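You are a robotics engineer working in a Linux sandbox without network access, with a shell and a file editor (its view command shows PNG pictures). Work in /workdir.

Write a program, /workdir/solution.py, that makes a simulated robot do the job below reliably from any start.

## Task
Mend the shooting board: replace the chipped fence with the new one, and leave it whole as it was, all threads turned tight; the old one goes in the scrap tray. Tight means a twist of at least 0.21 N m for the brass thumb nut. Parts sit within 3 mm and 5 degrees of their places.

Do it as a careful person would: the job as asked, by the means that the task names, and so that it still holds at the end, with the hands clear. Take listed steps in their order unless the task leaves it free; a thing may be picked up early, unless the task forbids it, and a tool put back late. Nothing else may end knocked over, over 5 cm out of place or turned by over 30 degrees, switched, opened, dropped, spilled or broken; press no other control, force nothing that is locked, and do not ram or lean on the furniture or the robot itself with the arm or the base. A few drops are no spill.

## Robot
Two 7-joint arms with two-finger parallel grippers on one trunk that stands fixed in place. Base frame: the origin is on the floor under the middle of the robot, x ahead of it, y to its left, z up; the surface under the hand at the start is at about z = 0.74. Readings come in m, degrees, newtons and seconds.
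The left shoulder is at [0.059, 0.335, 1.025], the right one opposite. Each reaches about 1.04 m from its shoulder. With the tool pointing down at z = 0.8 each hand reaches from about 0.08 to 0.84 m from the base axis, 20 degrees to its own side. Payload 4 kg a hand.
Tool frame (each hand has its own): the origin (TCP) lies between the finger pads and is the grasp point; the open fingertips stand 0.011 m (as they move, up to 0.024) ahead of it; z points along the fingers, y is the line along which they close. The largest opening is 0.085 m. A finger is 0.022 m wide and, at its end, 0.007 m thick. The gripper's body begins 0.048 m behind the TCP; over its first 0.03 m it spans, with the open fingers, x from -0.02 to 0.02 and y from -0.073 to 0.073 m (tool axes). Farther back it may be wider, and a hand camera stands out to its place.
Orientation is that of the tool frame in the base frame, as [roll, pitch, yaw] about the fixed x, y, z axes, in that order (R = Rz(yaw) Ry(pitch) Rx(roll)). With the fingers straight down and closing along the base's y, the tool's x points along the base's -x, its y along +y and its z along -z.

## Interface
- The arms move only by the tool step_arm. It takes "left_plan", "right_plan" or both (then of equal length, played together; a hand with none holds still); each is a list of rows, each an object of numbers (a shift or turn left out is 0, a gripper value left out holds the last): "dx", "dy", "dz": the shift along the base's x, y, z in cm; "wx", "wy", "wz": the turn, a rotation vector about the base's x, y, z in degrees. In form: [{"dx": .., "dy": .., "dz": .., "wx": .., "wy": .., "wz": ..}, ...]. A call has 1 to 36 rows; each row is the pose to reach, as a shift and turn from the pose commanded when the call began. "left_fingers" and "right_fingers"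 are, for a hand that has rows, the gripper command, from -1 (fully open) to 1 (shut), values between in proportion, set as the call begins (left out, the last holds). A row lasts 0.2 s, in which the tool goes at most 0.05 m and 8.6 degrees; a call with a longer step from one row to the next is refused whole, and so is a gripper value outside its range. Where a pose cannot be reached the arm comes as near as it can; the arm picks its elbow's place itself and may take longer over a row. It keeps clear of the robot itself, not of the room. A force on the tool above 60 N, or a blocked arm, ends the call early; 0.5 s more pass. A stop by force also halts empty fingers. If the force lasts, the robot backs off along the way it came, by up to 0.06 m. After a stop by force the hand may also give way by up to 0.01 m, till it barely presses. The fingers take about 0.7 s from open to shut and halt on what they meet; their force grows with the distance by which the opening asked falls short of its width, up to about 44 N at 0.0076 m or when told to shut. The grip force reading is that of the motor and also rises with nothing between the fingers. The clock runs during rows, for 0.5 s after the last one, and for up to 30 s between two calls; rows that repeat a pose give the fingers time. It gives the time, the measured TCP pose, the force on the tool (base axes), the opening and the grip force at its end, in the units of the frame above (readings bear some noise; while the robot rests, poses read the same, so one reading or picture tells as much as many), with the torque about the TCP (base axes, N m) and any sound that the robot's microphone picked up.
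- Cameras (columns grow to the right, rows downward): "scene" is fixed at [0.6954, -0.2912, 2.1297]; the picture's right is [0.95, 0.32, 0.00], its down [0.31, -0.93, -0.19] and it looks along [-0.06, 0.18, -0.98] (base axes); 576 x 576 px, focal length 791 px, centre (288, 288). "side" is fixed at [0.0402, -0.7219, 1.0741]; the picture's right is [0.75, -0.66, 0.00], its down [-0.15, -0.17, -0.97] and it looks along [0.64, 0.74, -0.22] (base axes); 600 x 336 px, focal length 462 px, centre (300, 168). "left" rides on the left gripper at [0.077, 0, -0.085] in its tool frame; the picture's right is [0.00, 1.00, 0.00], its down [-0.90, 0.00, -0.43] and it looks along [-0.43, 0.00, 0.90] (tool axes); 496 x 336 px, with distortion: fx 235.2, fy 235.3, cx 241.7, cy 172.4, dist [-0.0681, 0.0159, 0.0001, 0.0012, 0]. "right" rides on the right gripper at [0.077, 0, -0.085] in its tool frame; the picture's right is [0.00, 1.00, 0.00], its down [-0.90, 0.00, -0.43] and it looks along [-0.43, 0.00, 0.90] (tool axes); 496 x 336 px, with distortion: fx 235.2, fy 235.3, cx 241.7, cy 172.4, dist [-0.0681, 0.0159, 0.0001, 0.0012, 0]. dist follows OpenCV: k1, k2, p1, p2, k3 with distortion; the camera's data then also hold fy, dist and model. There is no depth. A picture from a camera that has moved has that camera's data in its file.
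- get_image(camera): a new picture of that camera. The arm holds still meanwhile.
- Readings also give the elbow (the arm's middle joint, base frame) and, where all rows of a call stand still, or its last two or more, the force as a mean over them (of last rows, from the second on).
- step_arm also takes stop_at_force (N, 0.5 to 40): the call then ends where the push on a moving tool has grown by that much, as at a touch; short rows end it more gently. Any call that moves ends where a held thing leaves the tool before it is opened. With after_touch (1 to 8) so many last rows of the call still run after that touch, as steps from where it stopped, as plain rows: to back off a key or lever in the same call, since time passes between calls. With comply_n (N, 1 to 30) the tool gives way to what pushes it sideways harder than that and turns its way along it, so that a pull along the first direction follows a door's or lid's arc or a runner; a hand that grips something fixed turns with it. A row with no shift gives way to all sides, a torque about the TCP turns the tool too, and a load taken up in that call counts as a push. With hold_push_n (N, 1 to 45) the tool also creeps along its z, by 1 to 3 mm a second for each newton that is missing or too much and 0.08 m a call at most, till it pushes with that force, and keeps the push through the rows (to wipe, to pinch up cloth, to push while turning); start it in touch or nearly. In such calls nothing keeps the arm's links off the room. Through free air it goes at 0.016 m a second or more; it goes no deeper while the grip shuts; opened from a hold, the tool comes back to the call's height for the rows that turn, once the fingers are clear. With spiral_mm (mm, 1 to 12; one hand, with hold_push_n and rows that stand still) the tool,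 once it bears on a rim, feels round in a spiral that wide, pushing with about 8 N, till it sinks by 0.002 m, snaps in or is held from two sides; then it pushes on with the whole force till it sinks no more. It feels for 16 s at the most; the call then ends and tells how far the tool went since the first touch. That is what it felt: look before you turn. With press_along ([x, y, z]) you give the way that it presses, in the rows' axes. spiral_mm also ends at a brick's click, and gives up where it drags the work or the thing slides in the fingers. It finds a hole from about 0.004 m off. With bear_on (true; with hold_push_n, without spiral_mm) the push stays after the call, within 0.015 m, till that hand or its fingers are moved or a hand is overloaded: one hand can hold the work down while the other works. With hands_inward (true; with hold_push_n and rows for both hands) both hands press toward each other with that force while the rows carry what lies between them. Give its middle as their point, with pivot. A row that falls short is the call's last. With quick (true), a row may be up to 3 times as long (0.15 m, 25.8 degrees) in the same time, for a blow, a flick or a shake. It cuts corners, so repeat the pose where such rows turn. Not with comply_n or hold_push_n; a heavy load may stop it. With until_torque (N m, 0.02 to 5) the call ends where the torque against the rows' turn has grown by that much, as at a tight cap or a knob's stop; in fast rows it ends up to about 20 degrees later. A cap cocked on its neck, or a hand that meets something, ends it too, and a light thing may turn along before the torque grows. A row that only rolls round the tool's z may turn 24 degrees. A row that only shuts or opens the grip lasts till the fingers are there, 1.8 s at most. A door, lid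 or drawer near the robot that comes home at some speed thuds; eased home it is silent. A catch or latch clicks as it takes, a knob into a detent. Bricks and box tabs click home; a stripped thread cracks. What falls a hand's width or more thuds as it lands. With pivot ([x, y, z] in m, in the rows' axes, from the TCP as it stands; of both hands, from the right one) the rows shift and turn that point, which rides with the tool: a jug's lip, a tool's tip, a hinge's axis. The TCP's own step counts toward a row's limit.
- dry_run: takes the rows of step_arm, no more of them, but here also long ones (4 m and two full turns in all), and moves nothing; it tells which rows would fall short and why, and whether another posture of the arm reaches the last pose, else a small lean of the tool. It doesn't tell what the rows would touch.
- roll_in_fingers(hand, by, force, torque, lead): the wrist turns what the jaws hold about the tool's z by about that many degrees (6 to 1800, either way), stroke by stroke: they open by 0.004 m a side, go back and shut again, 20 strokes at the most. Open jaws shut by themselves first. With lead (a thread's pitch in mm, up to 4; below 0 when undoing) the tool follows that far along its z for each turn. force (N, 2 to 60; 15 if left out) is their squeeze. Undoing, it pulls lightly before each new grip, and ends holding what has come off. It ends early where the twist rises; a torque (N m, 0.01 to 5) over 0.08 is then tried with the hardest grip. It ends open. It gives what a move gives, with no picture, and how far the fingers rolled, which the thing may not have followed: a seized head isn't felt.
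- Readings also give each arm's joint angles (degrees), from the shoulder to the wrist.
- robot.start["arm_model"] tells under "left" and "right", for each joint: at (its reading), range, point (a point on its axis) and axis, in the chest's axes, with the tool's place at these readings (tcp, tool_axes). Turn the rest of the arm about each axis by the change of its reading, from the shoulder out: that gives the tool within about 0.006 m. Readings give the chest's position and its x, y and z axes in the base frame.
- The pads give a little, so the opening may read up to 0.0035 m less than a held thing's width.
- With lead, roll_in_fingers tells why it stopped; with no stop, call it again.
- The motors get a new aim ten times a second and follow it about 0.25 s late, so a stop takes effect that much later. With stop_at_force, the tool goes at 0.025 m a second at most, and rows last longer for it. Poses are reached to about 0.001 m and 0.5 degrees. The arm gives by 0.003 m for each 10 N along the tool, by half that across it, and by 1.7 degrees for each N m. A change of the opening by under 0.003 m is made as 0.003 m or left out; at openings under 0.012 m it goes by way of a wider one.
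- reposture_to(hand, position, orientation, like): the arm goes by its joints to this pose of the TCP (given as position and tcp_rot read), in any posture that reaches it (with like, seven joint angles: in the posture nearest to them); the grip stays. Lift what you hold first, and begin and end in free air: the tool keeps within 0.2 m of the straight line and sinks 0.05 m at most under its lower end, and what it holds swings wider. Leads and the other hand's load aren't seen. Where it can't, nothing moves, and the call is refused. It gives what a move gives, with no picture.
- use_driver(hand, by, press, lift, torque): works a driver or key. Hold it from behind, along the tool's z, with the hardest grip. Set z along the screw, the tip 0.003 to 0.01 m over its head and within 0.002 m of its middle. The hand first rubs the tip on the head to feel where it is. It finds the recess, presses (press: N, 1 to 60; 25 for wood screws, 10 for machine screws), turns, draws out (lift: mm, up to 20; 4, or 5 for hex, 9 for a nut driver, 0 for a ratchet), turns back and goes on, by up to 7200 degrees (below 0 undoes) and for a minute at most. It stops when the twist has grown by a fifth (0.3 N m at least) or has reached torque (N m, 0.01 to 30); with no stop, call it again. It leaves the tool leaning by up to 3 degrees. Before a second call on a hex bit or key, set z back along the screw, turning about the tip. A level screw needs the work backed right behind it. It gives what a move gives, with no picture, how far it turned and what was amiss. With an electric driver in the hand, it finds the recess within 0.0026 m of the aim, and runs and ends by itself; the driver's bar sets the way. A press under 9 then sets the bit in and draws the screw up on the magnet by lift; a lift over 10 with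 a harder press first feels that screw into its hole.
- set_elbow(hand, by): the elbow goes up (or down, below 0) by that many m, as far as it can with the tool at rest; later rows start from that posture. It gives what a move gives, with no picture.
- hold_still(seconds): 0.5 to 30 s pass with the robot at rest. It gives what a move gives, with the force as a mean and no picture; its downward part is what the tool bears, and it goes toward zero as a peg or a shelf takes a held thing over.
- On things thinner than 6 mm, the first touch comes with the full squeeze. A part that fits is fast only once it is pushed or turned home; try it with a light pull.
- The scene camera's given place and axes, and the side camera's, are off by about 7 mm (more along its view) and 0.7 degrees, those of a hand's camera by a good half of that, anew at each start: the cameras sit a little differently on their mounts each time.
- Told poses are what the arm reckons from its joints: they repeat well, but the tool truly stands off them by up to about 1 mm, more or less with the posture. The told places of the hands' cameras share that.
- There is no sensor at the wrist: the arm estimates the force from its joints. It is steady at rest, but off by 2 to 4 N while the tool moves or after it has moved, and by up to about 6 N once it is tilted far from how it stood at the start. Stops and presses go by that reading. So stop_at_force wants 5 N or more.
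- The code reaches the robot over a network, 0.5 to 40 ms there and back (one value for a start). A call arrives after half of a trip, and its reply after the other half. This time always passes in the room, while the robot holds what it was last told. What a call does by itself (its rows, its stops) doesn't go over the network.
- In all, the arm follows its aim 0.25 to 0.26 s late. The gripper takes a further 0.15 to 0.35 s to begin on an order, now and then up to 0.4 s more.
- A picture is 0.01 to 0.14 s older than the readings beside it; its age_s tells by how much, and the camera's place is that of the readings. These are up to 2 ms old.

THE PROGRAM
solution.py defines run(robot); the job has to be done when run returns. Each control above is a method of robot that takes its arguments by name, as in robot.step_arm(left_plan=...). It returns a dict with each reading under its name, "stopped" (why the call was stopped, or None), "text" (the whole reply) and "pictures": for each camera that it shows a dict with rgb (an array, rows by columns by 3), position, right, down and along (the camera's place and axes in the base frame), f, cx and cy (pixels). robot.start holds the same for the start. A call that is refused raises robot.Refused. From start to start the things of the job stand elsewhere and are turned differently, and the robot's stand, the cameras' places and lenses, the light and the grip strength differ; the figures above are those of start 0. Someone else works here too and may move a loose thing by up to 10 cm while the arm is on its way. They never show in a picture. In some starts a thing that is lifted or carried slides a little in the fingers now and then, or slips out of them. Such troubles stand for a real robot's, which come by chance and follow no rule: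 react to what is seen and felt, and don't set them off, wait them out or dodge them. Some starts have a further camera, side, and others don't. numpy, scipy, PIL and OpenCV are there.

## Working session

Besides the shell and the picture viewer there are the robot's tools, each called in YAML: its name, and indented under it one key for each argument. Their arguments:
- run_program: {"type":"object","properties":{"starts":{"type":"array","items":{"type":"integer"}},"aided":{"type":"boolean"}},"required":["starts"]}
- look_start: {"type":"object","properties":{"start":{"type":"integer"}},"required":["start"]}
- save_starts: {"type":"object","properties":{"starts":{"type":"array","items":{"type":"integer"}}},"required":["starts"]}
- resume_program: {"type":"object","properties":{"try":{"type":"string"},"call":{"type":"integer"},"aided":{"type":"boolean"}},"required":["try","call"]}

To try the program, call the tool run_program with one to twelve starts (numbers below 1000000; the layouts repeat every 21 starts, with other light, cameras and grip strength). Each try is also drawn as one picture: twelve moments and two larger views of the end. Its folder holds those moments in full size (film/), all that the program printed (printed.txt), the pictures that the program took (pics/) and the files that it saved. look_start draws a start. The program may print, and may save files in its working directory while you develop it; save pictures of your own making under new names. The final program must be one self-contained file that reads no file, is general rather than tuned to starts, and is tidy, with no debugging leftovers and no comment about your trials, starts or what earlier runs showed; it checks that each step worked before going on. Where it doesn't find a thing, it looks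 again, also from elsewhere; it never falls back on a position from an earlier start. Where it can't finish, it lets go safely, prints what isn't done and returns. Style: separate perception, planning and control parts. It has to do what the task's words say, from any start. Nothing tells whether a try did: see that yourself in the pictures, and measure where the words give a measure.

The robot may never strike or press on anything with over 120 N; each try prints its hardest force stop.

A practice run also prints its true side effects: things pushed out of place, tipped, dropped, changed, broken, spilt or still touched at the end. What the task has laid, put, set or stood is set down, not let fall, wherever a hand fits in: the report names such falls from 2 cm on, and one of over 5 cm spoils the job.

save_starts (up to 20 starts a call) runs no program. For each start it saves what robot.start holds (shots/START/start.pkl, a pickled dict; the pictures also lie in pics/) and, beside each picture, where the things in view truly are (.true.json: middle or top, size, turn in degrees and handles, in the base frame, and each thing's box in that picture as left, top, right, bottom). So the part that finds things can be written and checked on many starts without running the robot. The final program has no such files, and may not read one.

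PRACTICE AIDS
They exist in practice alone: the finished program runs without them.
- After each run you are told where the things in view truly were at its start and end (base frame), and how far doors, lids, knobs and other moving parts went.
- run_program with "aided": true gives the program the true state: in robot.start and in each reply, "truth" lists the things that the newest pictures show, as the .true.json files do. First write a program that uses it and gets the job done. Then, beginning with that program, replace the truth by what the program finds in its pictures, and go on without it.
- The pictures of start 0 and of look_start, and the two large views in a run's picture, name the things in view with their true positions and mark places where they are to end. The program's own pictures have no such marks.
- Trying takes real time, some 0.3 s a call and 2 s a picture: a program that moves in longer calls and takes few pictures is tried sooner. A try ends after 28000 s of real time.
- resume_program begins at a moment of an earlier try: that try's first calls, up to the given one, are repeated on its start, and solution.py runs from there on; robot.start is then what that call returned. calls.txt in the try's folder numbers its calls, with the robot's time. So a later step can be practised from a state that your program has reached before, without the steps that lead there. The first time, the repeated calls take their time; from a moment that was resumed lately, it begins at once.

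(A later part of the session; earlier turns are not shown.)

View /workdir/out/b.png

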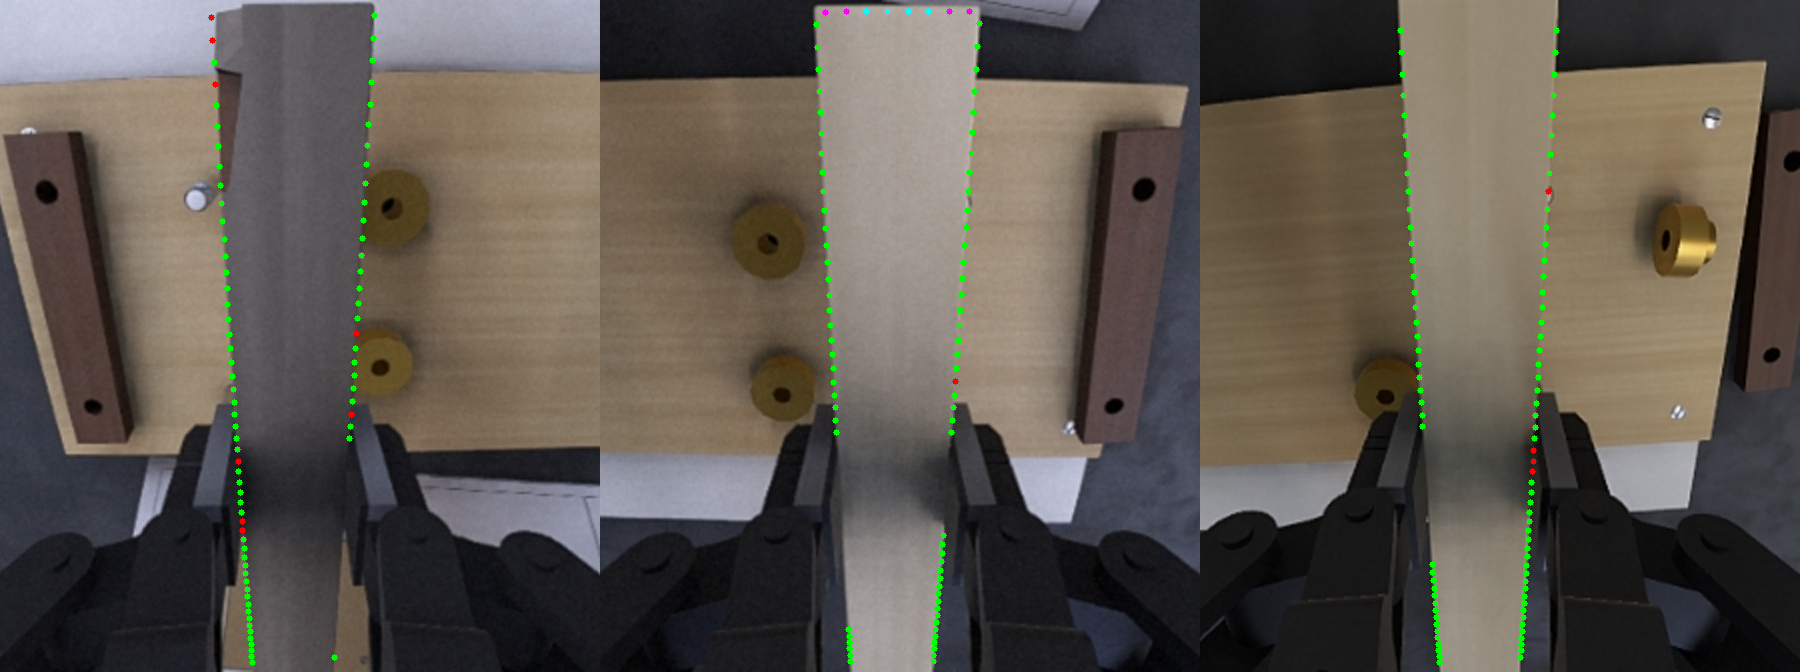

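View /workdir/out/a.png

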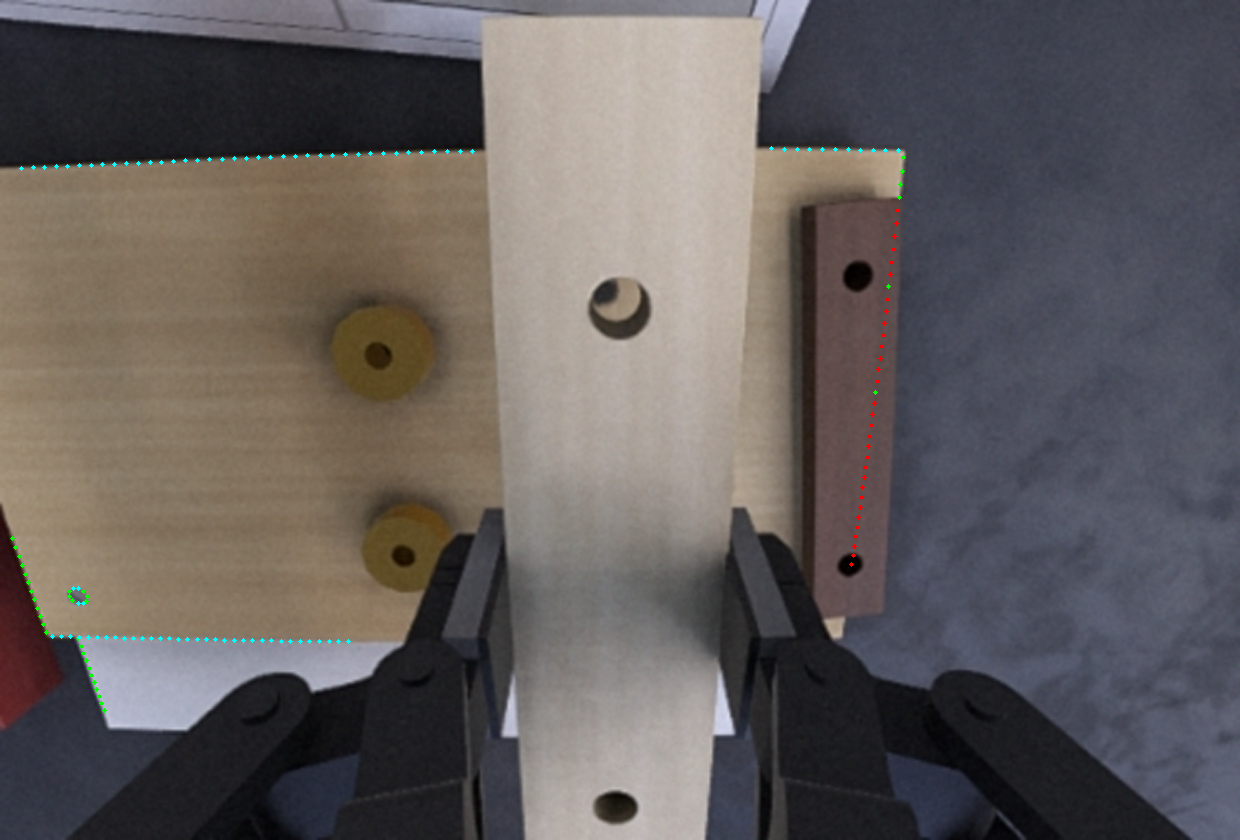

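```bash
cd /workdir; cat dev/x_board.py; grep -n "board.lost\|board.lose" src/*.py; cat src/p4_control.py; grep -l "board has moved" runs/*/printed.txt
```

```text
_release = Hand.release
def _rel(self):
    _release(self)
    who = [f.name for f in traceback.extract_stack()[-2:-5:-1]]
    if who[0] in ('tighten', 'unscrew', 'start_thread'):
        o = self.robot._robot.get_image(camera='scene'); self.robot.n += 1
        T = {t['name']: t for t in o.get('truth', [])}
        b = T.get('shooting board')
        if b is None:
            o = self.robot._robot.get_image(camera='right'); self.robot.n += 1
            b = {t['name']: t for t in o.get('truth', [])}.get('shooting board')
        _log('       BOARD', who[0], b and (_r(np.array(b['centre']) * 1e3), b['yaw']))
Hand.release = _rel
src/p5_job.py:74:                and not (other.carrier is self.board and self.board.lost)]
src/p5_job.py:112:        if thing not in (self.old, self.bar, self.new) or self.board.lost or thing is self.new and self.old.fitted:
src/p5_job.py:199:        if board.lost:
src/p5_job.py:218:            board.lose()
src/p5_job.py:226:            if bench.board.lost:
src/p5_job.py:243:                bench.board.lost = not bench.see_board(view)
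src/p5_job.py:244:                if not bench.board.lost:
src/p5_job.py:487:            bench.board.lost = True


# ======================================================================================================
# Control
# ======================================================================================================

class Trouble(Exception):
    """A step did not work; a fresh attempt may."""


class FellShort(Trouble):
    """A hand did not get to the end of its way."""


class Hand:
    """One arm with its gripper and camera. frame is the measured tool pose, aim the commanded one.

    surroundings(thing) gives the terrain without that thing.
    """

    ROW_KEYS = ("dx", "dy", "dz", "wx", "wy", "wz")
    FULL_OPENING = 0.085
    BERTH = 0.016

    def __init__(self, robot, name, surroundings):
        self.robot, self.name, self.surroundings = robot, name, surroundings
        self.arm = Arm(robot.start, name)
        self._read(robot.start)
        self.aim = self.frame
        self.mount, self.calibrated, self.table_tone = np.eye(4), False, None
        self.load, self.width = None, 0.0

    def _read(self, reply):
        def reading(key):
            return reply[f"{self.name}_{key}"]

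        self.frame = pose(reading("position"), Rotation.from_euler("xyz", reading("tcp_rot"), degrees=True))
        self.opening, self.joints = reading("opening"), np.array(reading("joint angles"))
        self.force, self.torque = np.array(reading("force")), np.array(reading("ft_torque"))

    def look(self):
        picture = self.robot.get_image(camera=self.name)["pictures"][self.name]
        view = View(picture, self.mount, self.frame, self.opening, self.table_tone)
        self.table_tone = view.table_tone
        return view

    def holds(self):
        return self.opening > self.width - 0.004

    def presses(self):
        return np.linalg.norm(self.force) > 8

    def wrist_is_over(self):
        """Whether the wrist has swung into its mirror posture, in which the last joint has little room."""
        return self.joints[5] < 0

    def lag(self):
        """How far the tool stays above where it was sent."""
        return self.frame[2, 3] - self.aim[2, 3]

    def relaxed(self):
        """The commanded pose, moved sideways to where the tool is."""
        return displaced(self.aim, difference(self.frame, self.aim)[:3] * (1, 1, 0))

    def follow(self, path, opening=None, **options):
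        """Run along a path of tool poses. Returns False if the move ended early or fell short."""
        if opening is not None:
            options[f"{self.name}_fingers"] = float(np.clip(1 - 2 * opening / self.FULL_OPENING, -1, 1))
        finished = True
        while path and finished:
            part, path = path[:36], path[36:]
            rows = [dict(zip(self.ROW_KEYS, map(float, difference(frame, self.aim) * np.repeat([100, 1], 3))))
                    for frame in part]
            reply = self.robot.step_arm(**{f"{self.name}_plan": rows}, **options)
            self._read(reply)
            finished = not reply["stopped"] and is_near(self.frame, part[-1], 0.008, 5)
            held_back = not reply["stopped"] and self.presses()
            self.aim = part[-1] if finished or held_back else self._stop_on([self.aim] + part)
        if self.load is not None and not self.holds():
            dropped, self.load = self.load, None
            dropped.lose()
            raise Trouble(f"the {dropped.kind.name} left the fingers")
        return finished

    def _stop_on(self, path):
        """After a stop the commanded pose lies on the path, as far along as the tool got."""
        def distance(frame):
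            return np.linalg.norm(difference(frame, self.frame) * np.repeat([1, 0.001], 3))

        end = min(range(len(path)), key=lambda index: distance(path[index]))
        nearby = [displaced(path[end], difference(neighbour, path[end]) * share)
                  for neighbour in path[max(end - 1, 0):end + 2] for share in np.linspace(0, 1, 21)]
        nearest = min(nearby, key=distance)
        return nearest if distance(nearest) < 0.003 else self.frame

    def move(self, goal, step=0.04, **options):
        return self.follow(straight_path(self.aim, goal, step) + [goal], **options)

    def set_fingers(self, opening):
        self.follow([self.aim], opening)

    def back_off(self, distance):
        self.move(self.aim @ pose((0, 0, -distance)), step=0.015)

    def _clearing(self, opening=None):
        """A function that tells how far a tool pose must rise for the hand and its load to pass over things.

        A long load gets more room, since an end of it may dip.
        """
        terrain, load = self.surroundings(self.load), self.load
        bodies = [(hand_points(self.opening, opening or self.opening), self.BERTH)]
        if load is not None:
            bodies.append((transform(load.local, load.kind.shape.points), self.BERTH + 0.1 * load.kind.length))
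        return lambda tool: max(terrain.rise_for(transform(tool, points), self.BERTH) + room for points, room in bodies)

    def above(self, tool, opening=None):
        """The tool pose, raised if need be so that the hand and its load are clear of everything."""
        return raised(tool, max(0.0, self._clearing(opening)(tool)))

    def travel(self, goal, opening=None):
        """Go as near above goal as is clear, over everything between, turning the way the last joint allows.

        A load is carried low, so that it cannot fall far; the empty hand goes high on all but short ways.
        In the free air at the end, aim is set right by the measured pose.
        """
        by_joint = self.arm.azimuth(self.aim) + self.arm.roll_sign * self.joints[6]
        heading = by_joint + wrap(heading_of(self.aim) - by_joint)
        swing = self.arm.azimuth(goal) + self.arm.twist(goal) - heading
        rise_for, goal, loaded = self._clearing(opening), self.above(goal, opening), self.load is not None
        line = straight_path(self.aim, goal, 0.02 if loaded else 0.04, swing=swing)
        stations = [self.aim, *map(self.arm.within_reach, line[:-1]), goal]
        needs = np.array([tool[2, 3] + rise_for(tool) for tool in stations])
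        if not loaded and np.linalg.norm(difference(goal, self.aim)[:2]) > 0.05:
            needs = np.maximum(needs, CLEAR_Z + fingertip(0))
        path = arched_path(stations, needs, sag=loaded)
        if not self.follow(path + straight_path(path[-1], goal, 0.02), opening) or self.presses():
            if self.presses():
                self.move(displaced(self.frame, 0.025 * self.force / np.linalg.norm(self.force)), step=0.01)
            raise FellShort(f"the {self.name} hand did not get to where it was sent")
        self.aim = displaced(goal, difference(self.frame, goal) * (0.5 if is_near(self.frame, goal, 0.003, 2) else 1))

    def unwind(self, goal, joints):
        """Rise well clear of the table and go to goal by the joints, into the posture nearest to these angles."""
        self.move(raised(self.aim, goal[2, 3] - self.aim[2, 3]))
        if self.frame[2, 3] < CLEAR_Z + 0.08:
            raise FellShort(f"the {self.name} hand cannot rise")
        orientation = Rotation.from_matrix(goal[:3, :3]).as_euler("xyz", degrees=True)
        self._read(self.robot.reposture_to(hand=self.name, position=place_of(goal).tolist(),
                                           orientation=orientation.tolist(), like=list(joints)))
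        self.aim = self.frame

    def grip(self, width, span=0.0):
        """Close the fingers; tells whether something this wide, or as wide as span at most, is between them."""
        self.width = width
        self.set_fingers(0.0)
        return self.holds() and self.opening < max(width, span) + 0.003

    def release(self):
        """Open the fingers a little; what they held then lies where it is."""
        if self.load is not None:
            self.load.put_at(self.load.frame)
            self.load = None
        self.set_fingers(max(self.width, self.opening) + 0.011)

    def ease_down(self, depth):
        """Go down in small steps so that nothing is pressed hard. Returns False if the way is blocked."""
        floor = self.aim[2, 3] - depth
        while self.aim[2, 3] > floor + 1e-6:
            self.follow([raised(self.aim, -min(0.0015, self.aim[2, 3] - floor))])
            if self.lag() > 0.0017:
                return False
        return True

    def touch_down(self, floor):
        """Go down, to the pose floor at most, until the hand is borne up; tells whether it is.

        The force reading alone can stop the hand in mid-air, so the touch is proved by small steps.
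        """
        self.move(floor, step=0.003, stop_at_force=6)
        return not self.ease_down(self.aim[2, 3] - floor[2, 3] + 0.003)

    def feel_round(self, radius):
        """Move in a spiral while pressing lightly, until the load sinks; tells whether it did."""
        height, path = self.frame[2, 3], spiral_path(raised(self.aim, self.lag() - 0.0027), radius)
        for index in range(0, len(path), 5):
            self.follow(path[index:index + 5])
            if self.frame[2, 3] < height - 0.001:
                self.follow([self.relaxed()])
                return True
        return False

    def comes_up(self):
        """Pull gently; tells whether the load follows. If it does not, the pull is taken off again."""
        start, height = self.relaxed(), self.frame[2, 3]
        self.move(raised(start, 0.004 + self.lag()), step=0.002)
        if self.frame[2, 3] - height > 0.002:
            return True
        self.move(start)
        return False
runs/037_start96/printed.txt
runs/038_start96/printed.txt
runs/047_start130/printed.txt
```

```bash
cd /workdir; python3 - <<'EOF'
import glob,re,numpy as np
cnt=0
for f in sorted(glob.glob('runs/0[1234]*/log.txt')):
    last={}; drop=False; hits=[]; step=''; held=set()
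    for l in open(f):
        if l.startswith('===='): step=l[5:].split(' at call')[0]
        m=re.match(r'\s*(\d+) PIC',l)
        if not m: continue
        for name,x,y,z in re.findall(r'(new|board|tray|bar|chi)\[(-?\d+),(-?\d+),(-?\d+)\]',l):
            p=np.array([x,y,z],float)
            if name in last and abs(p[2]-last[name][2])<1.5 and np.linalg.norm(p-last[name])>12 and (name in('board','tray') or name=='new' and p[2]<754 or name=='bar' and p[2]<780): hits.append((name,int(m[1]),round(np.linalg.norm(p-last[name])),step[:22]))
            last[name]=p
    cnt+=1
    if hits: print(f.split('/')[1],hits)
print(cnt)
EOF
```

```text
014_start0 [('tray', 182, 142, 'lay the chipped fence '), ('tray', 188, 98, 'lay the chipped fence '), ('tray', 216, 31, 'lay the chipped fence '), ('tray', 299, 233, 'lay the chipped fence ')]
021_start11 [('new', 193, 69, 'fit the new fence'), ('new', 205, 26, 'fit the new fence'), ('new', 217, 35, 'fit the new fence')]
022_start24 [('new', 252, 34, 'fit the new fence'), ('new', 254, 22, 'fit the new fence')]
022_start27 [('new', 242, 37, 'fit the new fence'), ('new', 244, 14, 'fit the new fence')]
024_start36 [('bar', 318, 38, 'fit the clamping bar'), ('bar', 340, 38, 'fit the clamping bar')]
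024_start39 [('bar', 148, 36, 'take off the clamping ')]
024_start42 [('bar', 305, 13, 'fit the clamping bar'), ('bar', 354, 37, 'fit the clamping bar')]
024_start52 [('new', 267, 87, 'fit the new fence')]
025_start35 [('bar', 201, 38, 'take off the clamping '), ('bar', 345, 33, 'fit the clamping bar')]
025_start37 [('bar', 172, 37, 'take off the clamping ')]
025_start38 [('bar', 349, 34, 'fit the clamping bar')]
025_start43 [('bar', 341, 37, 'fit the clamping bar')]
025_start45 [('new', 300, 22, 'fit the new fence'), ('new', 302, 42, 'fit the new fence')]
025_start48 [('bar', 184, 37, 'take off the clamping '), ('new', 292, 78, 'fit the new fence')]
025_start49 [('new', 191, 22, 'fit the new fence'), ('new', 197, 42, 'fit the new fence')]
025_start50 [('bar', 327, 32, 'fit the clamping bar')]
025_start51 [('bar', 447, 35, 'fit the clamping bar')]
026_start34 [('bar', 322, 33, 'fit the clamping bar')]
026_start38 [('bar', 321, 33, 'fit the clamping bar')]
026_start55 [('bar', 342, 34, 'fit the clamping bar')]
026_start56 [('new', 245, 42, 'fit the new fence'), ('new', 247, 51, 'fit the new fence')]
026_start57 [('bar', 384, 35, 'fit the clamping bar'), ('bar', 407, 36, 'fit the clamping bar')]
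026_start58 [('bar', 171, 39, 'take off the clamping ')]
026_start59 [('bar', 155, 36, 'take off the clamping ')]
026_start60 [('bar', 154, 36, 'take off the clamping ')]
026_start61 [('bar', 150, 37, 'take off the clamping '), ('new', 288, 69, 'fit the new fence'), ('bar', 383, 33, 'fit the clamping bar')]
032_start64 [('bar', 171, 35, 'take off the clamping '), ('bar', 359, 74, 'fit the clamping bar')]
032_start65 [('bar', 325, 32, 'fit the clamping bar')]
032_start66 [('bar', 339, 34, 'fit the clamping bar')]
033_start77 [('new', 233, 20, 'fit the new fence'), ('new', 235, 41, 'fit the new fence')]
034_start90 [('bar', 421, 35, 'fit the clamping bar')]
034_start92 [('bar', 345, 33, 'fit the clamping bar'), ('bar', 370, 37, 'fit the clamping bar')]
034_start96 [('bar', 331, 36, 'fit the clamping bar')]
037_start126 [('new', 232, 50, 'fit the new fence'), ('new', 234, 20, 'fit the new fence')]
038_start80 [('bar', 199, 73, 'take off the clamping ')]
038_start88 [('new', 215, 65, 'fit the new fence')]
041_start80 [('bar', 215, 36, 'take off the clamping ')]
041_start88 [('new', 262, 46, 'fit the new fence'), ('new', 264, 52, 'fit the new fence')]
042_start127 [('bar', 326, 37, 'fit the clamping bar')]
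042_start88 [('new', 219, 85, 'fit the new fence')]
042_start93 [('bar', 366, 38, 'fit the clamping bar')]
045_start143 [('bar', 325, 34, 'fit the clamping bar')]
047_start128 [('bar', 203, 35, 'take off the clamping ')]
047_start129 [('bar', 229, 39, 'take off the clamping ')]
047_start134 [('bar', 363, 33, 'fit the clamping bar')]
190
```

```bash
cd /workdir && ls && wc -l src/*.py && cat dev/build.sh && cat src/p5_job.py
```

```text
dev
old
out
pics
runs
shots
solution.py
src
start0
  204 src/p1_geometry.py
  432 src/p2_perception.py
  261 src/p3_planning.py
  199 src/p4_control.py
  722 src/p5_job.py
 1818 total
#!/bin/sh
# build.sh final | build.sh dev [FIRST LAST [STATE CALL0]]
cd /workdir
cat src/p*.py > solution.py
if [ "$1" = dev ]; then
  printf '\nFIRST, LAST, STATE, CALL0 = %s, %s, "%s", %s\n' "${2:-0}" "${3:-99}" "${4:-}" "${5:-0}" >> solution.py
  cat dev/hooks.py $EXTRA >> solution.py
fi
python3 -c "import ast;ast.parse(open('solution.py').read())" && wc -l solution.py


# ======================================================================================================
# The job
# ======================================================================================================

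THREAD_TURN = 2160.0    # from a tight nut to one that lies loose on its stud's tip
THREAD = THREAD_TURN / 360 * PITCH
TIGHT_TWIST = 0.30      # N m, as read; well above the 0.21 asked for
PARKING_X = 0.38        # an idle hand waits this far ahead, in line with its shoulder
PARKING_JOINTS = (0.0, 17.0, 0.0, 93.0, 0.0, 85.0, 0.0)
ATTEMPTS = 10


class Thing:
    """A thing and where it is believed to be: on the table, or carried by the board or by a hand."""

    def __init__(self, kind, seat=None):
        self.kind, self.seat = kind, seat
        self.carrier, self.local, self.lost, self.fitted = None, None, True, False

    @property
    def frame(self):
        """The pose; None until the thing or what carries it has been seen."""
        if self.carrier is None:
            return self.local
        return None if self.carrier.frame is None else self.carrier.frame @ self.local

    def put_at(self, frame, carrier=None):
        self.carrier, self.lost, self.fitted = carrier, False, False
        self.local = frame if carrier is None else inverse(carrier.frame) @ frame

    def lose(self):
        self.put_at(self.frame)
        self.lost = True


def turn_to_seat(nut):
    """How many degrees a nut on its thread is believed to be from tight."""
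    return (nut.local[2, 3] - nut.seat[2, 3]) / PITCH * 360


class Bench:
    """The things of the job, and the looking that keeps track of them."""

    LOOKOUTS = ((0.52, -0.05), (0.50, -0.33), (0.33, -0.10), (0.52, 0.12), (0.33, -0.38), (0.60, -0.20), (0.33, 0.15))

    def __init__(self, robot):
        self.robot = robot
        x, y = STUD_LINE
        bar_z = BOARD_TOP + OLD_FENCE.height
        self.board, self.tray = Thing(BOARD), Thing(TRAY)
        self.old, self.new = Thing(OLD_FENCE, pose((x, y, BOARD_TOP))), Thing(NEW_FENCE, pose((x, y, BOARD_TOP)))
        self.bar = Thing(BAR, pose((x, y, bar_z)))
        self.nuts = [Thing(NUT, pose((x + side * STUD_SPAN / 2, y, bar_z + BAR.height))) for side in (-1, 1)]
        self.things = [self.board, self.tray, self.old, self.new, self.bar, *self.nuts]
        for part in (self.old, self.bar, *self.nuts):
            self.seat(part)

    def seat(self, part, height=0.0):
        part.carrier, part.local, part.lost, part.fitted = self.board, raised(part.seat, height), False, True

    def lay(self, thing, frame):
        """Note that a thing lies at this pose; on the board, it goes along with that."""
        if thing.seat is None:
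            thing.put_at(level(*frame[:2, 3], TABLE_Z, yaw_of(frame)))
        else:
            x, y, _ = transform(inverse(self.board.frame), place_of(frame))
            thing.put_at(frame, self.board if abs(x) < BOARD.length / 2 and abs(y) < BOARD.width / 2 else None)

    def others(self, thing):
        """Everything else whose place is known, as (kind, pose) pairs."""
        return [(other.kind, other.frame) for other in self.things if other is not thing and not other.lost
                and not (other.carrier is self.board and self.board.lost)]

    def terrain(self, without=None, extra=()):
        """What a hand must pass over; a lost thing counts where it was last."""
        return Terrain([*extra] + [(thing.kind, thing.frame) for thing in self.things
                                   if thing is not without and thing.frame is not None])

    def is_in_tray(self, part):
        corners = transform(inverse(self.tray.frame) @ part.frame, part.kind.shape.corners)
        return not part.lost and (np.abs(corners) < (TRAY.length / 2, TRAY.width / 2, 0.05)).all() \
            and abs(wrap(tilt_of(part.frame), 90)) < 4

    def is_in_the_way(self, part):
        """Whether a part lies where the fence, or the fingers that hold it, must go."""
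        x, y, _ = transform(inverse(self.board.frame @ self.new.seat) @ part.frame, part.kind.shape.points).T
        return ((np.abs(x) < NEW_FENCE.length / 2 + 0.01) & (np.abs(y) < 0.036)).any()

    def loose_nut_beside(self, part):
        ground = Terrain([(part.kind, part.frame)])
        return next((nut for nut in self.nuts if nut is not part and not nut.lost and not nut.fitted
                     and ground.heights([place_of(nut.frame)], 0.05)[0] > TABLE_Z), None)

    def see_board(self, view):
        """Bring the board's pose up to date; tells whether it is where it was."""
        self.lay(self.board, self.board.frame)
        fit = fit_pose(view, BOARD, self.board.frame, (0.004, 0.004, 0.001, 0.25, 0.25, 2), self.others(self.board))
        if fit.good:
            self.board.put_at(fit.frame)
        return fit.good

    def is_seen_at(self, view, thing, frame, slack):
        """Whether a thing, whose ends may be hidden, is at this pose."""
        fit = fit_pose(view, thing.kind, frame, (0.001, slack, 0.002, 0.5, 1, 1), self.others(thing),
                       reaches=(7, 5, 3, 2, 2))
        return fit.lengthwise_support > 0.65 and fit.colour > 0.5 and is_near(fit.frame, frame, slack, 4)

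    def see_back_in_seat(self, view, thing):
        """Note if a block has slid down the studs into its seat; tells whether it has."""
        if thing not in (self.old, self.bar, self.new) or self.board.lost or thing is self.new and self.old.fitted:
            return False
        seated = self.is_seen_at(view, thing, self.board.frame @ thing.seat, 0.003)
        if seated:
            self.seat(thing)
        return seated

    def see_lying(self, view, thing):
        """Bring the pose of a loose thing up to date; tells whether it is in the picture."""
        if self.see_back_in_seat(view, thing):
            return True
        kind, others = thing.kind, self.others(thing)
        fit = settled(view, kind, fit_pose(view, kind, thing.frame, (0.004, 0.004, 0.003, 0.5, 0.5, 2), others), others)
        if fit.support < 0.85 or fit.colour < 0.7:
            fit = best_fit([fit, discover(view, kind, others, [thing.frame])])
        if fit.good:
            self.lay(thing, fit.frame)
        return fit.good

    def see_load(self, view, hand):
        """Measure how the held thing lies in the fingers, where it may have slid or tipped; tells whether it could."""
        part = hand.load
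        spread, reaches = (0.002, 0.002, 0.003, 0.4, 0.5, 1), (6, 4, 3, 2, 2)
        fit = fit_pose(view, part.kind, part.frame, spread, reaches=reaches)
        if fit.support < 0.85:
            slid = best_fit(fit_pose(view, part.kind, raised(part.frame, rise), spread, reaches=reaches)
                            for rise in (0.004, -0.004, -0.008, -0.012))
            fit = slid if slid.support > fit.support + 0.05 else fit
        if fit.support < 0.7:
            guesses = [part.frame @ pose((x, 0, z)) @ spin("y", pitch)
                       for x in (0, -0.008, 0.008) for z in (0, -0.008) for pitch in (0, -10, 10, -25, 25)]
            tipped = best_fit(fit_pose(view, part.kind, guess, (0.006, 0.002, 0.004, 0.5, 6, 1)) for guess in guesses)
            fit = tipped if tipped.support > fit.support + 0.15 else fit
        if fit.good:
            part.put_at(fit.frame, hand)
        return fit.good

    def search(self, hand, thing, not_at=()):
        """Look for a thing from above the table, from one place after another."""
        thing.lost = True
        for view in self._overviews(hand, thing):
            if self.see_back_in_seat(view, thing):
                return
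            fit = discover(view, thing.kind, self.others(thing))
            if fit.support > 0.68 and fit.colour > 0.65 and fit.spill < 0.5 \
                    and all(np.linalg.norm(fit.frame[:2, 3] - frame[:2, 3]) > 0.03 for frame in not_at):
                self.lay(thing, fit.frame)
                return
        raise Trouble(f"the {thing.kind.name} is nowhere to be seen")

    def _overviews(self, hand, thing):
        tools = [tool_pose((x, y, TABLE_Z + 0.33), 0, 25) for x, y in self.LOOKOUTS]
        if thing.local is not None:
            x, y = thing.frame[:2, 3]
            tools.sort(key=lambda tool: np.hypot(tool[0, 3] + 0.08 - x, tool[1, 3] - y))
            if thing.seat is not None:
                tools.insert(0, hand.arm.viewpoint(NUT, level(x, y, TABLE_Z + 0.04), 0.16))
        for tool in tools:
            if tool is not None and hand.arm.reaches(tool):
                with contextlib.suppress(FellShort):
                    hand.travel(tool, hand.FULL_OPENING)
                yield hand.look()
        yield View(self.robot.get_image(camera="scene")["pictures"]["scene"])


class Handler:
    """What one hand does with the things on the bench."""

    def __init__(self, robot, name, bench):
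        self.bench, self.hand = bench, Hand(robot, name, bench.terrain)
        self.arm, self.side = self.hand.arm, np.sign(self.hand.arm.shoulder[1])
        self.snags, self.bad_spots = [], []

    # ---- Looking ------------------------------------------------------------------------------------

    def park(self):
        """Send the empty hand out of the way, with the arm in a posture that leaves every joint room."""
        hand, goal = self.hand, tool_pose((PARKING_X, self.arm.shoulder[1], TABLE_Z + 0.28), 0, -15)
        with contextlib.suppress(FellShort):
            hand.travel(goal, Hand.FULL_OPENING)
        if not is_near(hand.frame, goal, 0.01) or np.abs(hand.joints - PARKING_JOINTS).max() > 35:
            with contextlib.suppress(FellShort, hand.robot.Refused):
                hand.unwind(goal, PARKING_JOINTS)

    def calibrate(self):
        """Find how the hand's camera sits by looking at the board from three sides."""
        hand, bench, board, views = self.hand, self.bench, self.bench.board, []
        if board.lost:
            bench.search(hand, board)
        hand.mount = np.eye(4)
        for swing in (-100, 0, 100):
            eye = board.frame @ pose((-0.02, self.side * 0.04, 0))
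            tool = level(*eye[:2, 3], TABLE_Z, self.arm.azimuth(eye) + swing) @ tool_pose((-0.075, 0, 0.135), 0)
            while not self.arm.reaches(tool):
                tool = displaced(tool, 0.01 * (self.arm.shoulder - place_of(tool)) * (1, 1, 0))
            hand.travel(tool)
            views.append(hand.look())
        for offset in (0.007, 0.003):
            guesses = [displaced(board.frame, (x * offset, y * offset, 0)) for x in (-1, 0, 1) for y in (-1, 0, 1)]
            fits = [best_fit(fit_pose(view, BOARD, guess, (0.008, 0.008, 0.005, 0.8, 0.8, 3), bench.others(board))
                             for guess in guesses) for view in views]
            mount, frame, misfit = calibrate_mount(views, fits)
            board.put_at(frame)
            for view in views:
                view.camera = view.told @ mount
        if misfit > 2.5 or sum(fit.good for fit in fits) < 2:
            board.lose()
            raise Trouble("the views of the board do not agree")
        hand.mount, hand.calibrated = mount, True

    def find(self, thing):
        """Bring the open hand close over a thing, looking until it is seen where it was expected."""
        hand, bench, not_at = self.hand, self.bench, []
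        for _ in range(6):
            if bench.board.lost:
                bench.search(hand, bench.board)
            searched = thing.lost
            if searched:
                bench.search(hand, thing, not_at)
            expected = thing.frame
            viewpoint = self.arm.viewpoint(thing.kind, expected, max(0.055, thing.kind.width))
            if viewpoint is None:
                thing.lose()
                raise Trouble(f"the {thing.kind.name} is out of reach")
            opening = min(thing.kind.width + 0.026, Hand.FULL_OPENING)
            hand.travel(viewpoint, opening)
            if hand.wrist_is_over():
                self.park()
                hand.travel(viewpoint, opening)
            view = hand.look()
            if thing.fitted:
                bench.board.lost = not bench.see_board(view)
                if not bench.board.lost:
                    return
            elif not bench.see_lying(view, thing):
                not_at += [expected] * searched
                thing.lose()
            elif np.linalg.norm(transform(thing.frame, thing.kind.middle)
                                - transform(expected, thing.kind.middle)) < 0.012:
                return
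        raise Trouble(f"the {thing.kind.name} does not stay in one place")

    # ---- Taking and putting down --------------------------------------------------------------------

    def grasps(self, part):
        """The ways to take a part, handiest first, less those that the hand has failed to get into."""
        return sorted((grasp for grasp in grasps(self.arm, part.kind, part.frame, self.bench.terrain(part))
                       if not any(is_near(grasp.tool, snag, 0.012, 15) for snag in self.snags)),
                      key=lambda grasp: grasp.awkwardness)

    def reach_down(self, tool, opening):
        """Come down on a tool pose from above, feeling for anything in the way."""
        hand = self.hand
        self.snags.append(tool)
        hand.travel(tool, opening)
        if not hand.move(tool, step=0.005, stop_at_force=10) and hand.frame[2, 3] > tool[2, 3] + 0.002:
            hand.move(raised(hand.aim, 0.03))
            raise Trouble("the fingers met something on their way down")
        self.snags.pop()

    def take(self, part, grasp):
        hand = self.hand
        self.reach_down(grasp.tool, grasp.opening)
        if not hand.grip(grasp.width, grasp.span):
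            hand.set_fingers(grasp.opening)
            hand.back_off(0.03)
            raise Trouble(f"the fingers did not close on the {part.kind.name}")
        askew = hand.opening > grasp.width + 0.003
        local = inverse(hand.frame) @ (part.frame if askew else grasp.tool @ inverse(grasp.grip))
        local[1, 3] -= transform(local, part.kind.middle)[1]
        if part.kind is NUT and is_near(part.frame, self.bench.board.frame @ part.seat, 0.012) and not hand.comes_up():
            hand.release()
            hand.back_off(0.03)
            self.bench.seat(part, THREAD)
            raise Trouble("the nut is on its thread")
        part.put_at(hand.frame @ local, hand)
        hand.load, self.snags = part, []
< truncated lines 314-415 >
...       """Lower the load from over this pose until it touches, let go and come away."""
        hand, part, goal = self.hand, self.hand.load, self.tool_for(frame)
        if not hand.touch_down(raised(goal, -0.008)) or hand.frame[2, 3] > goal[2, 3] + 0.009:
            self.bad_spots.append((part.kind, frame))
            hand.move(raised(hand.aim, 0.02), step=0.01)
            raise Trouble(f"the {part.kind.name} did not come to rest where it should")
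        placed = goal @ part.local
        hand.move(raised(hand.aim, hand.lag() - 0.0005))
        hand.release()
        self.bench.lay(part, placed)
        hand.back_off(0.055)
        if not self.bench.see_lying(hand.look(), part):
            part.lose()

    def put(self, frame):
        """Bring the load to this pose and leave it there. A place that the hand does not get to is not tried again."""
        try:
            self.carry_over(frame)
        except FellShort:
            self.bad_spots.append((self.hand.load.kind, frame))
            raise
        self.set_down(frame)

    def lay_aside(self, wish):
        """Set the load down on the free spot nearest to a point."""
        hand, part = self.hand, self.hand.load
        _, tool = self.placement(part, [(inverse(part.local), hand.width)],
                                 itertools.islice(self.spots_for(part, wish), 150))
        if tool is None:
            raise Trouble(f"there is no room for the {part.kind.name}")
        self.put(tool @ part.local)

    def empty(self):
        """Lay aside what is still held; if that keeps failing, lower it until it touches and let go there."""
        hand = self.hand
        for _ in range(3):
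            if hand.load is None:
                return
            with contextlib.suppress(Trouble):
                self.lift()
                self.lay_aside(place_of(hand.frame))
        part = hand.load
        if part is not None:
            hand.touch_down(raised(hand.aim, TABLE_Z - part.kind.lowest_z(part.frame)))
            hand.release()
            part.lose()
            hand.back_off(0.055)

    # ---- Onto the studs -----------------------------------------------------------------------------

    def line_up(self, seat, height):
        """Hold the load over its seat with its underside at this height above the board's underside."""
        hand, bench, station = self.hand, self.bench, raised(seat, height - seat[2, 3])
        for _ in range(8):
            view = hand.look()
            if not bench.see_load(view, hand):
                raise Trouble(f"the {hand.load.kind.name} cannot be made out in the fingers")
            if not bench.see_board(view):
                self.lift()
                raise Trouble("the board has moved")
            error = difference(self.tool_for(bench.board.frame @ station), hand.frame)
            if np.linalg.norm(error[:2]) > 0.01:
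                return False
            if np.linalg.norm(error[:2]) < 0.0004 and abs(error[2]) < 0.002 and np.abs(error[3:]).max() < 0.5:
                break
            hand.move(displaced(hand.aim, error), step=0.005, stop_at_force=8)
        return True

    def slide_on(self, seat):
        """Bring the load down over the stud or studs until it rests on its seat."""
        hand, part, board = self.hand, self.hand.load, self.bench.board

        def height():
            return (inverse(board.frame) @ part.frame)[2, 3]

        for radius in (0.0012, 0.0018, 0.0018, 0.0025, 0.003):
            hand.travel(self.tool_for(board.frame @ seat))
            if not self.line_up(seat, STUD_TOP + 0.003):
                continue
            for _ in range(6):
                hand.ease_down(height() - seat[2, 3] + 0.004)
                if height() < seat[2, 3] + 0.002:
                    return
                if hand.feel_round(radius if height() > STUD_TOP - 0.002 else 0.0009):
                    continue
                if height() > STUD_TOP - 0.002:
                    break
                hand.move(raised(hand.aim, hand.lag() + 0.002))
                if not self.line_up(seat, height()):
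                    break
            self.lift()
        raise Trouble(f"the {part.kind.name} does not go over the studs")

    def check_seated(self, parts):
        """Make sure in a picture that these parts sit in their places."""
        bench, view = self.bench, self.hand.look()
        if not bench.see_board(view):
            bench.board.lost = True
            raise Trouble("the board has moved")
        for part in parts:
            if not bench.is_seen_at(view, part, part.frame, 0.003):
                raise Trouble(f"the {part.kind.name} does not sit in its place")

    # ---- Threads ------------------------------------------------------------------------------------

    def strokes_for(self, nut):
        strokes = self.arm.strokes_for(self.bench.board.frame @ nut.seat)
        if strokes is None:
            raise Trouble("the stud is out of reach")
        return strokes

    def reach_round(self, nut):
        """Put the open fingers round a nut on its stud."""
        self.find(nut)
        _, grip, _ = self.strokes_for(nut)
        self.reach_down(level(*place_of(nut.frame), self.arm.azimuth(nut.frame)) @ grip, NUT.width + 0.014)

    def swing_to(self, nut, grip, twist):
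        """With the open fingers round a nut, turn the hand to this twist and close on it again."""
        hand, frame = self.hand, level(*place_of(nut.frame), self.arm.azimuth(nut.frame))
        now = wrap(heading_of(hand.aim) - yaw_of(frame))
        start = frame @ spin("z", now) @ grip
        path = [] if is_near(start, hand.aim, 0.01, 4) else straight_path(hand.aim, start, 0.005, 5)
        path += screw_path(start, frame[:2, 3], twist - now, turn_step=20)
        if not hand.follow(path, quick=True):
            hand.back_off(0.03)
            raise FellShort("the hand does not get round the nut")
        if not hand.grip(NUT.width):
            hand.release()
            hand.back_off(0.03)
            nut.lose()
            raise Trouble("the fingers did not close on the nut")

    def turn(self, nut, angle, **options):
        """Turn the gripped nut, following its thread up or down. Returns the angle turned."""
        hand, board = self.hand, self.bench.board
        height, start, centre = nut.local[2, 3] - nut.seat[2, 3], hand.frame, nut.frame[:2, 3]

        def height_after(turned):
            return np.clip(height + turned / 360 * PITCH, 0, THREAD)

        if not hand.follow(screw_path(hand.relaxed(), centre, angle, height_after(angle) - height), **options):
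            angle = angle / 2 + wrap(heading_of(hand.aim) - heading_of(start) - angle / 2)
        elif abs(angle) > 25:    # the stud makes the hand turn about its true place
            board.local = displaced(board.local, np.append(0.6 * (pivot_of(start, hand.frame, angle) - centre), 0))
        self.bench.seat(nut, height_after(angle))
        return angle

    def turn_by_feel(self, nut, angle):
        """Turn the gripped nut in short pieces, in which the hand finds the stud's axis without dragging the board."""
        pieces = int(np.ceil(abs(angle) / 35))
        for _ in range(pieces):
            self.turn(nut, angle / pieces)

    def unscrew(self, nut):
        """Undo a nut stroke by stroke, so that its thread ends within a last half stroke, and lift it off."""
        hand = self.hand
        self.reach_round(nut)
        _, grip, swing = self.strokes_for(nut)
        for stroke in range(int(THREAD_TURN / swing) + 3):
            turn = self.turn if stroke else self.turn_by_feel
            self.swing_to(nut, grip, -swing)
            before_last = THREAD_TURN + 45 - swing - turn_to_seat(nut)
            if before_last > 10:
                turn(nut, min(before_last, 2 * swing))
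            else:
                held = inverse(hand.frame) @ level(*place_of(nut.frame), heading_of(hand.frame))
                turn(nut, swing)
                if hand.comes_up():
                    nut.put_at(hand.frame @ held, hand)
                    hand.load = nut
                    self.lift()
                    return
            hand.release()
        raise Trouble("the nut does not come off")

    def start_thread(self, nut):
        """Put the held nut on its stud's tip and turn it until a pull shows that the thread has caught."""
        hand, swing = self.hand, min(self.strokes_for(nut)[2], 70)
        for _ in range(4):
            self.slide_on(raised(nut.seat, THREAD))
            hand.move(raised(hand.aim, hand.lag() - 0.001))
            for angle in (-swing / 2, -swing / 2):
                hand.follow(screw_path(hand.relaxed(), nut.frame[:2, 3], angle, angle / 360 * PITCH))
            if not hand.comes_up():
                hand.release()
                self.bench.seat(nut, THREAD - swing / 360 * PITCH)
                return
            self.lift()
        raise Trouble("the thread does not catch")

    def tighten(self, nut):
        """Run a nut down stroke by stroke until the twist it holds is measured, twice over, to be tight."""
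        hand, (_, grip, swing) = self.hand, self.strokes_for(nut)
        for stroke in range(int(1.5 * THREAD_TURN / (2 * swing)) + 4):
            turn = self.turn if stroke else self.turn_by_feel
            self.swing_to(nut, grip, swing)
            room = 2 * swing
            if turn_to_seat(nut) - 180 > room:
                turn(nut, -room)
                hand.release()
                continue
            twists = []
            room += self.turn(nut, 16 - room, until_torque=0.35)
            while room >= 4 and len(twists) < 10 and (len(twists) < 3 or np.mean(twists[-3:]) < TIGHT_TWIST + 0.05):
                room += self.turn(nut, -4)
                twists.append(hand.torque[2])
            hand.release()
            tight = np.array(twists) - hand.torque[2] > TIGHT_TWIST
            if tight.sum() >= 2 and tight[-1]:
                self.bench.seat(nut)
                return
        raise Trouble("the nut does not get tight")


class Job:
    """The steps of the repair. Each can be begun afresh after a Trouble."""

    def __init__(self, robot):
        self.robot, self.bench = robot, Bench(robot)
        self.right, self.left = Handler(robot, "right", self.bench), Handler(robot, "left", self.bench)

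    def steps(self):
        bench = self.bench
        near, far = bench.nuts
        return [("find the board, the scrap tray and the new fence", self.survey),
                ("take off the near nut", lambda: self.take_off(near, (-0.01, 0.0))),
                ("take off the far nut", lambda: self.take_off(far, (0.06, 0.0))),
                ("take off the clamping bar", lambda: self.take_off(bench.bar, (0.03, -0.136))),
                ("take off the chipped fence", lambda: self.take_off(bench.old, (0.03, 0.07))),
                ("lay the chipped fence in the scrap tray", self.scrap),
                ("fit the new fence", lambda: self.fit_block(bench.new)),
                ("fit the clamping bar", lambda: self.fit_block(bench.bar)),
                ("screw on and tighten the far nut", lambda: self.fit_nut(far)),
                ("screw on and tighten the near nut", lambda: self.fit_nut(near)),
                ("check the mended board", self.inspect)]

    def survey(self):
        self.left.park()
        self.right.park()
        if not self.right.hand.calibrated:
            self.right.calibrate()
        for thing in (self.bench.tray, self.bench.new):
            if thing.lost:
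                self.bench.search(self.right.hand, thing)

    def take_off(self, part, aside):
        """Take a part off the studs and lay it on the deck, near a point given in the board's frame."""
        right, bench = self.right, self.bench
        if part.lost:
            right.find(part)
        if part.kind is NUT and part.fitted:
            right.unscrew(part)
        elif bench.is_in_the_way(part) or part is bench.old and part.frame[1, 3] < bench.board.frame[1, 3] - 0.07:
            right.pick(part, bench.board.frame @ pose((*aside, BOARD_TOP + 0.02)))
        else:
            return
        right.lay_aside(transform(bench.board.frame, (*aside, 0)))

    def scrap(self):
        left, bench = self.left, self.bench
        self.right.park()
        if not left.hand.calibrated:
            left.calibrate()
        left.find(bench.tray)
        left.find(bench.old)
        if bench.is_in_tray(bench.old):
            return
        floor = raised(bench.tray.frame, TRAY_FLOOR)
        left.pick(bench.old, floor)
        for place in (bench.old.frame, floor):    # held askew, it cannot fall into the gap beside the tray
            left.hand.travel(left.arm.within_reach(left.tool_for(level(*place_of(place), yaw_of(floor) - 45))))
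        if not bench.is_seen_at(left.carry_over(floor), bench.tray, bench.tray.frame, 0.008):
            raise Trouble("the scrap tray has been moved")
        left.set_down(floor)
        if not bench.is_in_tray(bench.old):
            raise Trouble("the chipped fence is not in the tray")

    def fit_block(self, part):
        right, bench = self.right, self.bench
        self.left.park()
        right.pick(part, bench.board.frame @ part.seat)
        right.slide_on(part.seat)
        right.hand.release()
        bench.seat(part)
        right.hand.back_off(0.06)
        right.check_seated([part])

    def fit_nut(self, nut):
        right = self.right
        if nut.fitted:
            right.reach_round(nut)
        else:
            lean = right.strokes_for(nut)[0]
            right.pick(nut, self.bench.board.frame @ nut.seat, lambda grasp: lean <= grasp.lean <= 25)
            right.start_thread(nut)
        right.tighten(nut)
        right.hand.back_off(0.04)

    def inspect(self):
        right, bench = self.right, self.bench
        right.find(bench.bar)
        right.hand.travel(right.arm.viewpoint(BAR, bench.bar.frame, 0.09), Hand.FULL_OPENING)
        right.check_seated([bench.bar, *bench.nuts])

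    def recover(self):
        """Lay down what is still held and bring both arms back to rest."""
        for handler in (self.left, self.right):
            handler.empty()
            handler.park()

    def attempt(self, step):
        """Do a step, beginning afresh with empty hands after a trouble; tells whether it got done."""
        for failures in range(ATTEMPTS):
            try:
                if failures:
                    self.recover()
                step()
                return True
            except (Trouble, self.robot.Refused) as trouble:
                print(f"Trouble: {trouble}.")
        return False

    def run(self):
        steps = self.steps()
        while steps and self.attempt(steps[0][1]):
            steps.pop(0)
        self.attempt(self.recover)
        print("Not done: " + "; ".join(name for name, _ in steps) + "." if steps else "The board is mended.")


def run(robot):
    Job(robot).run()
```

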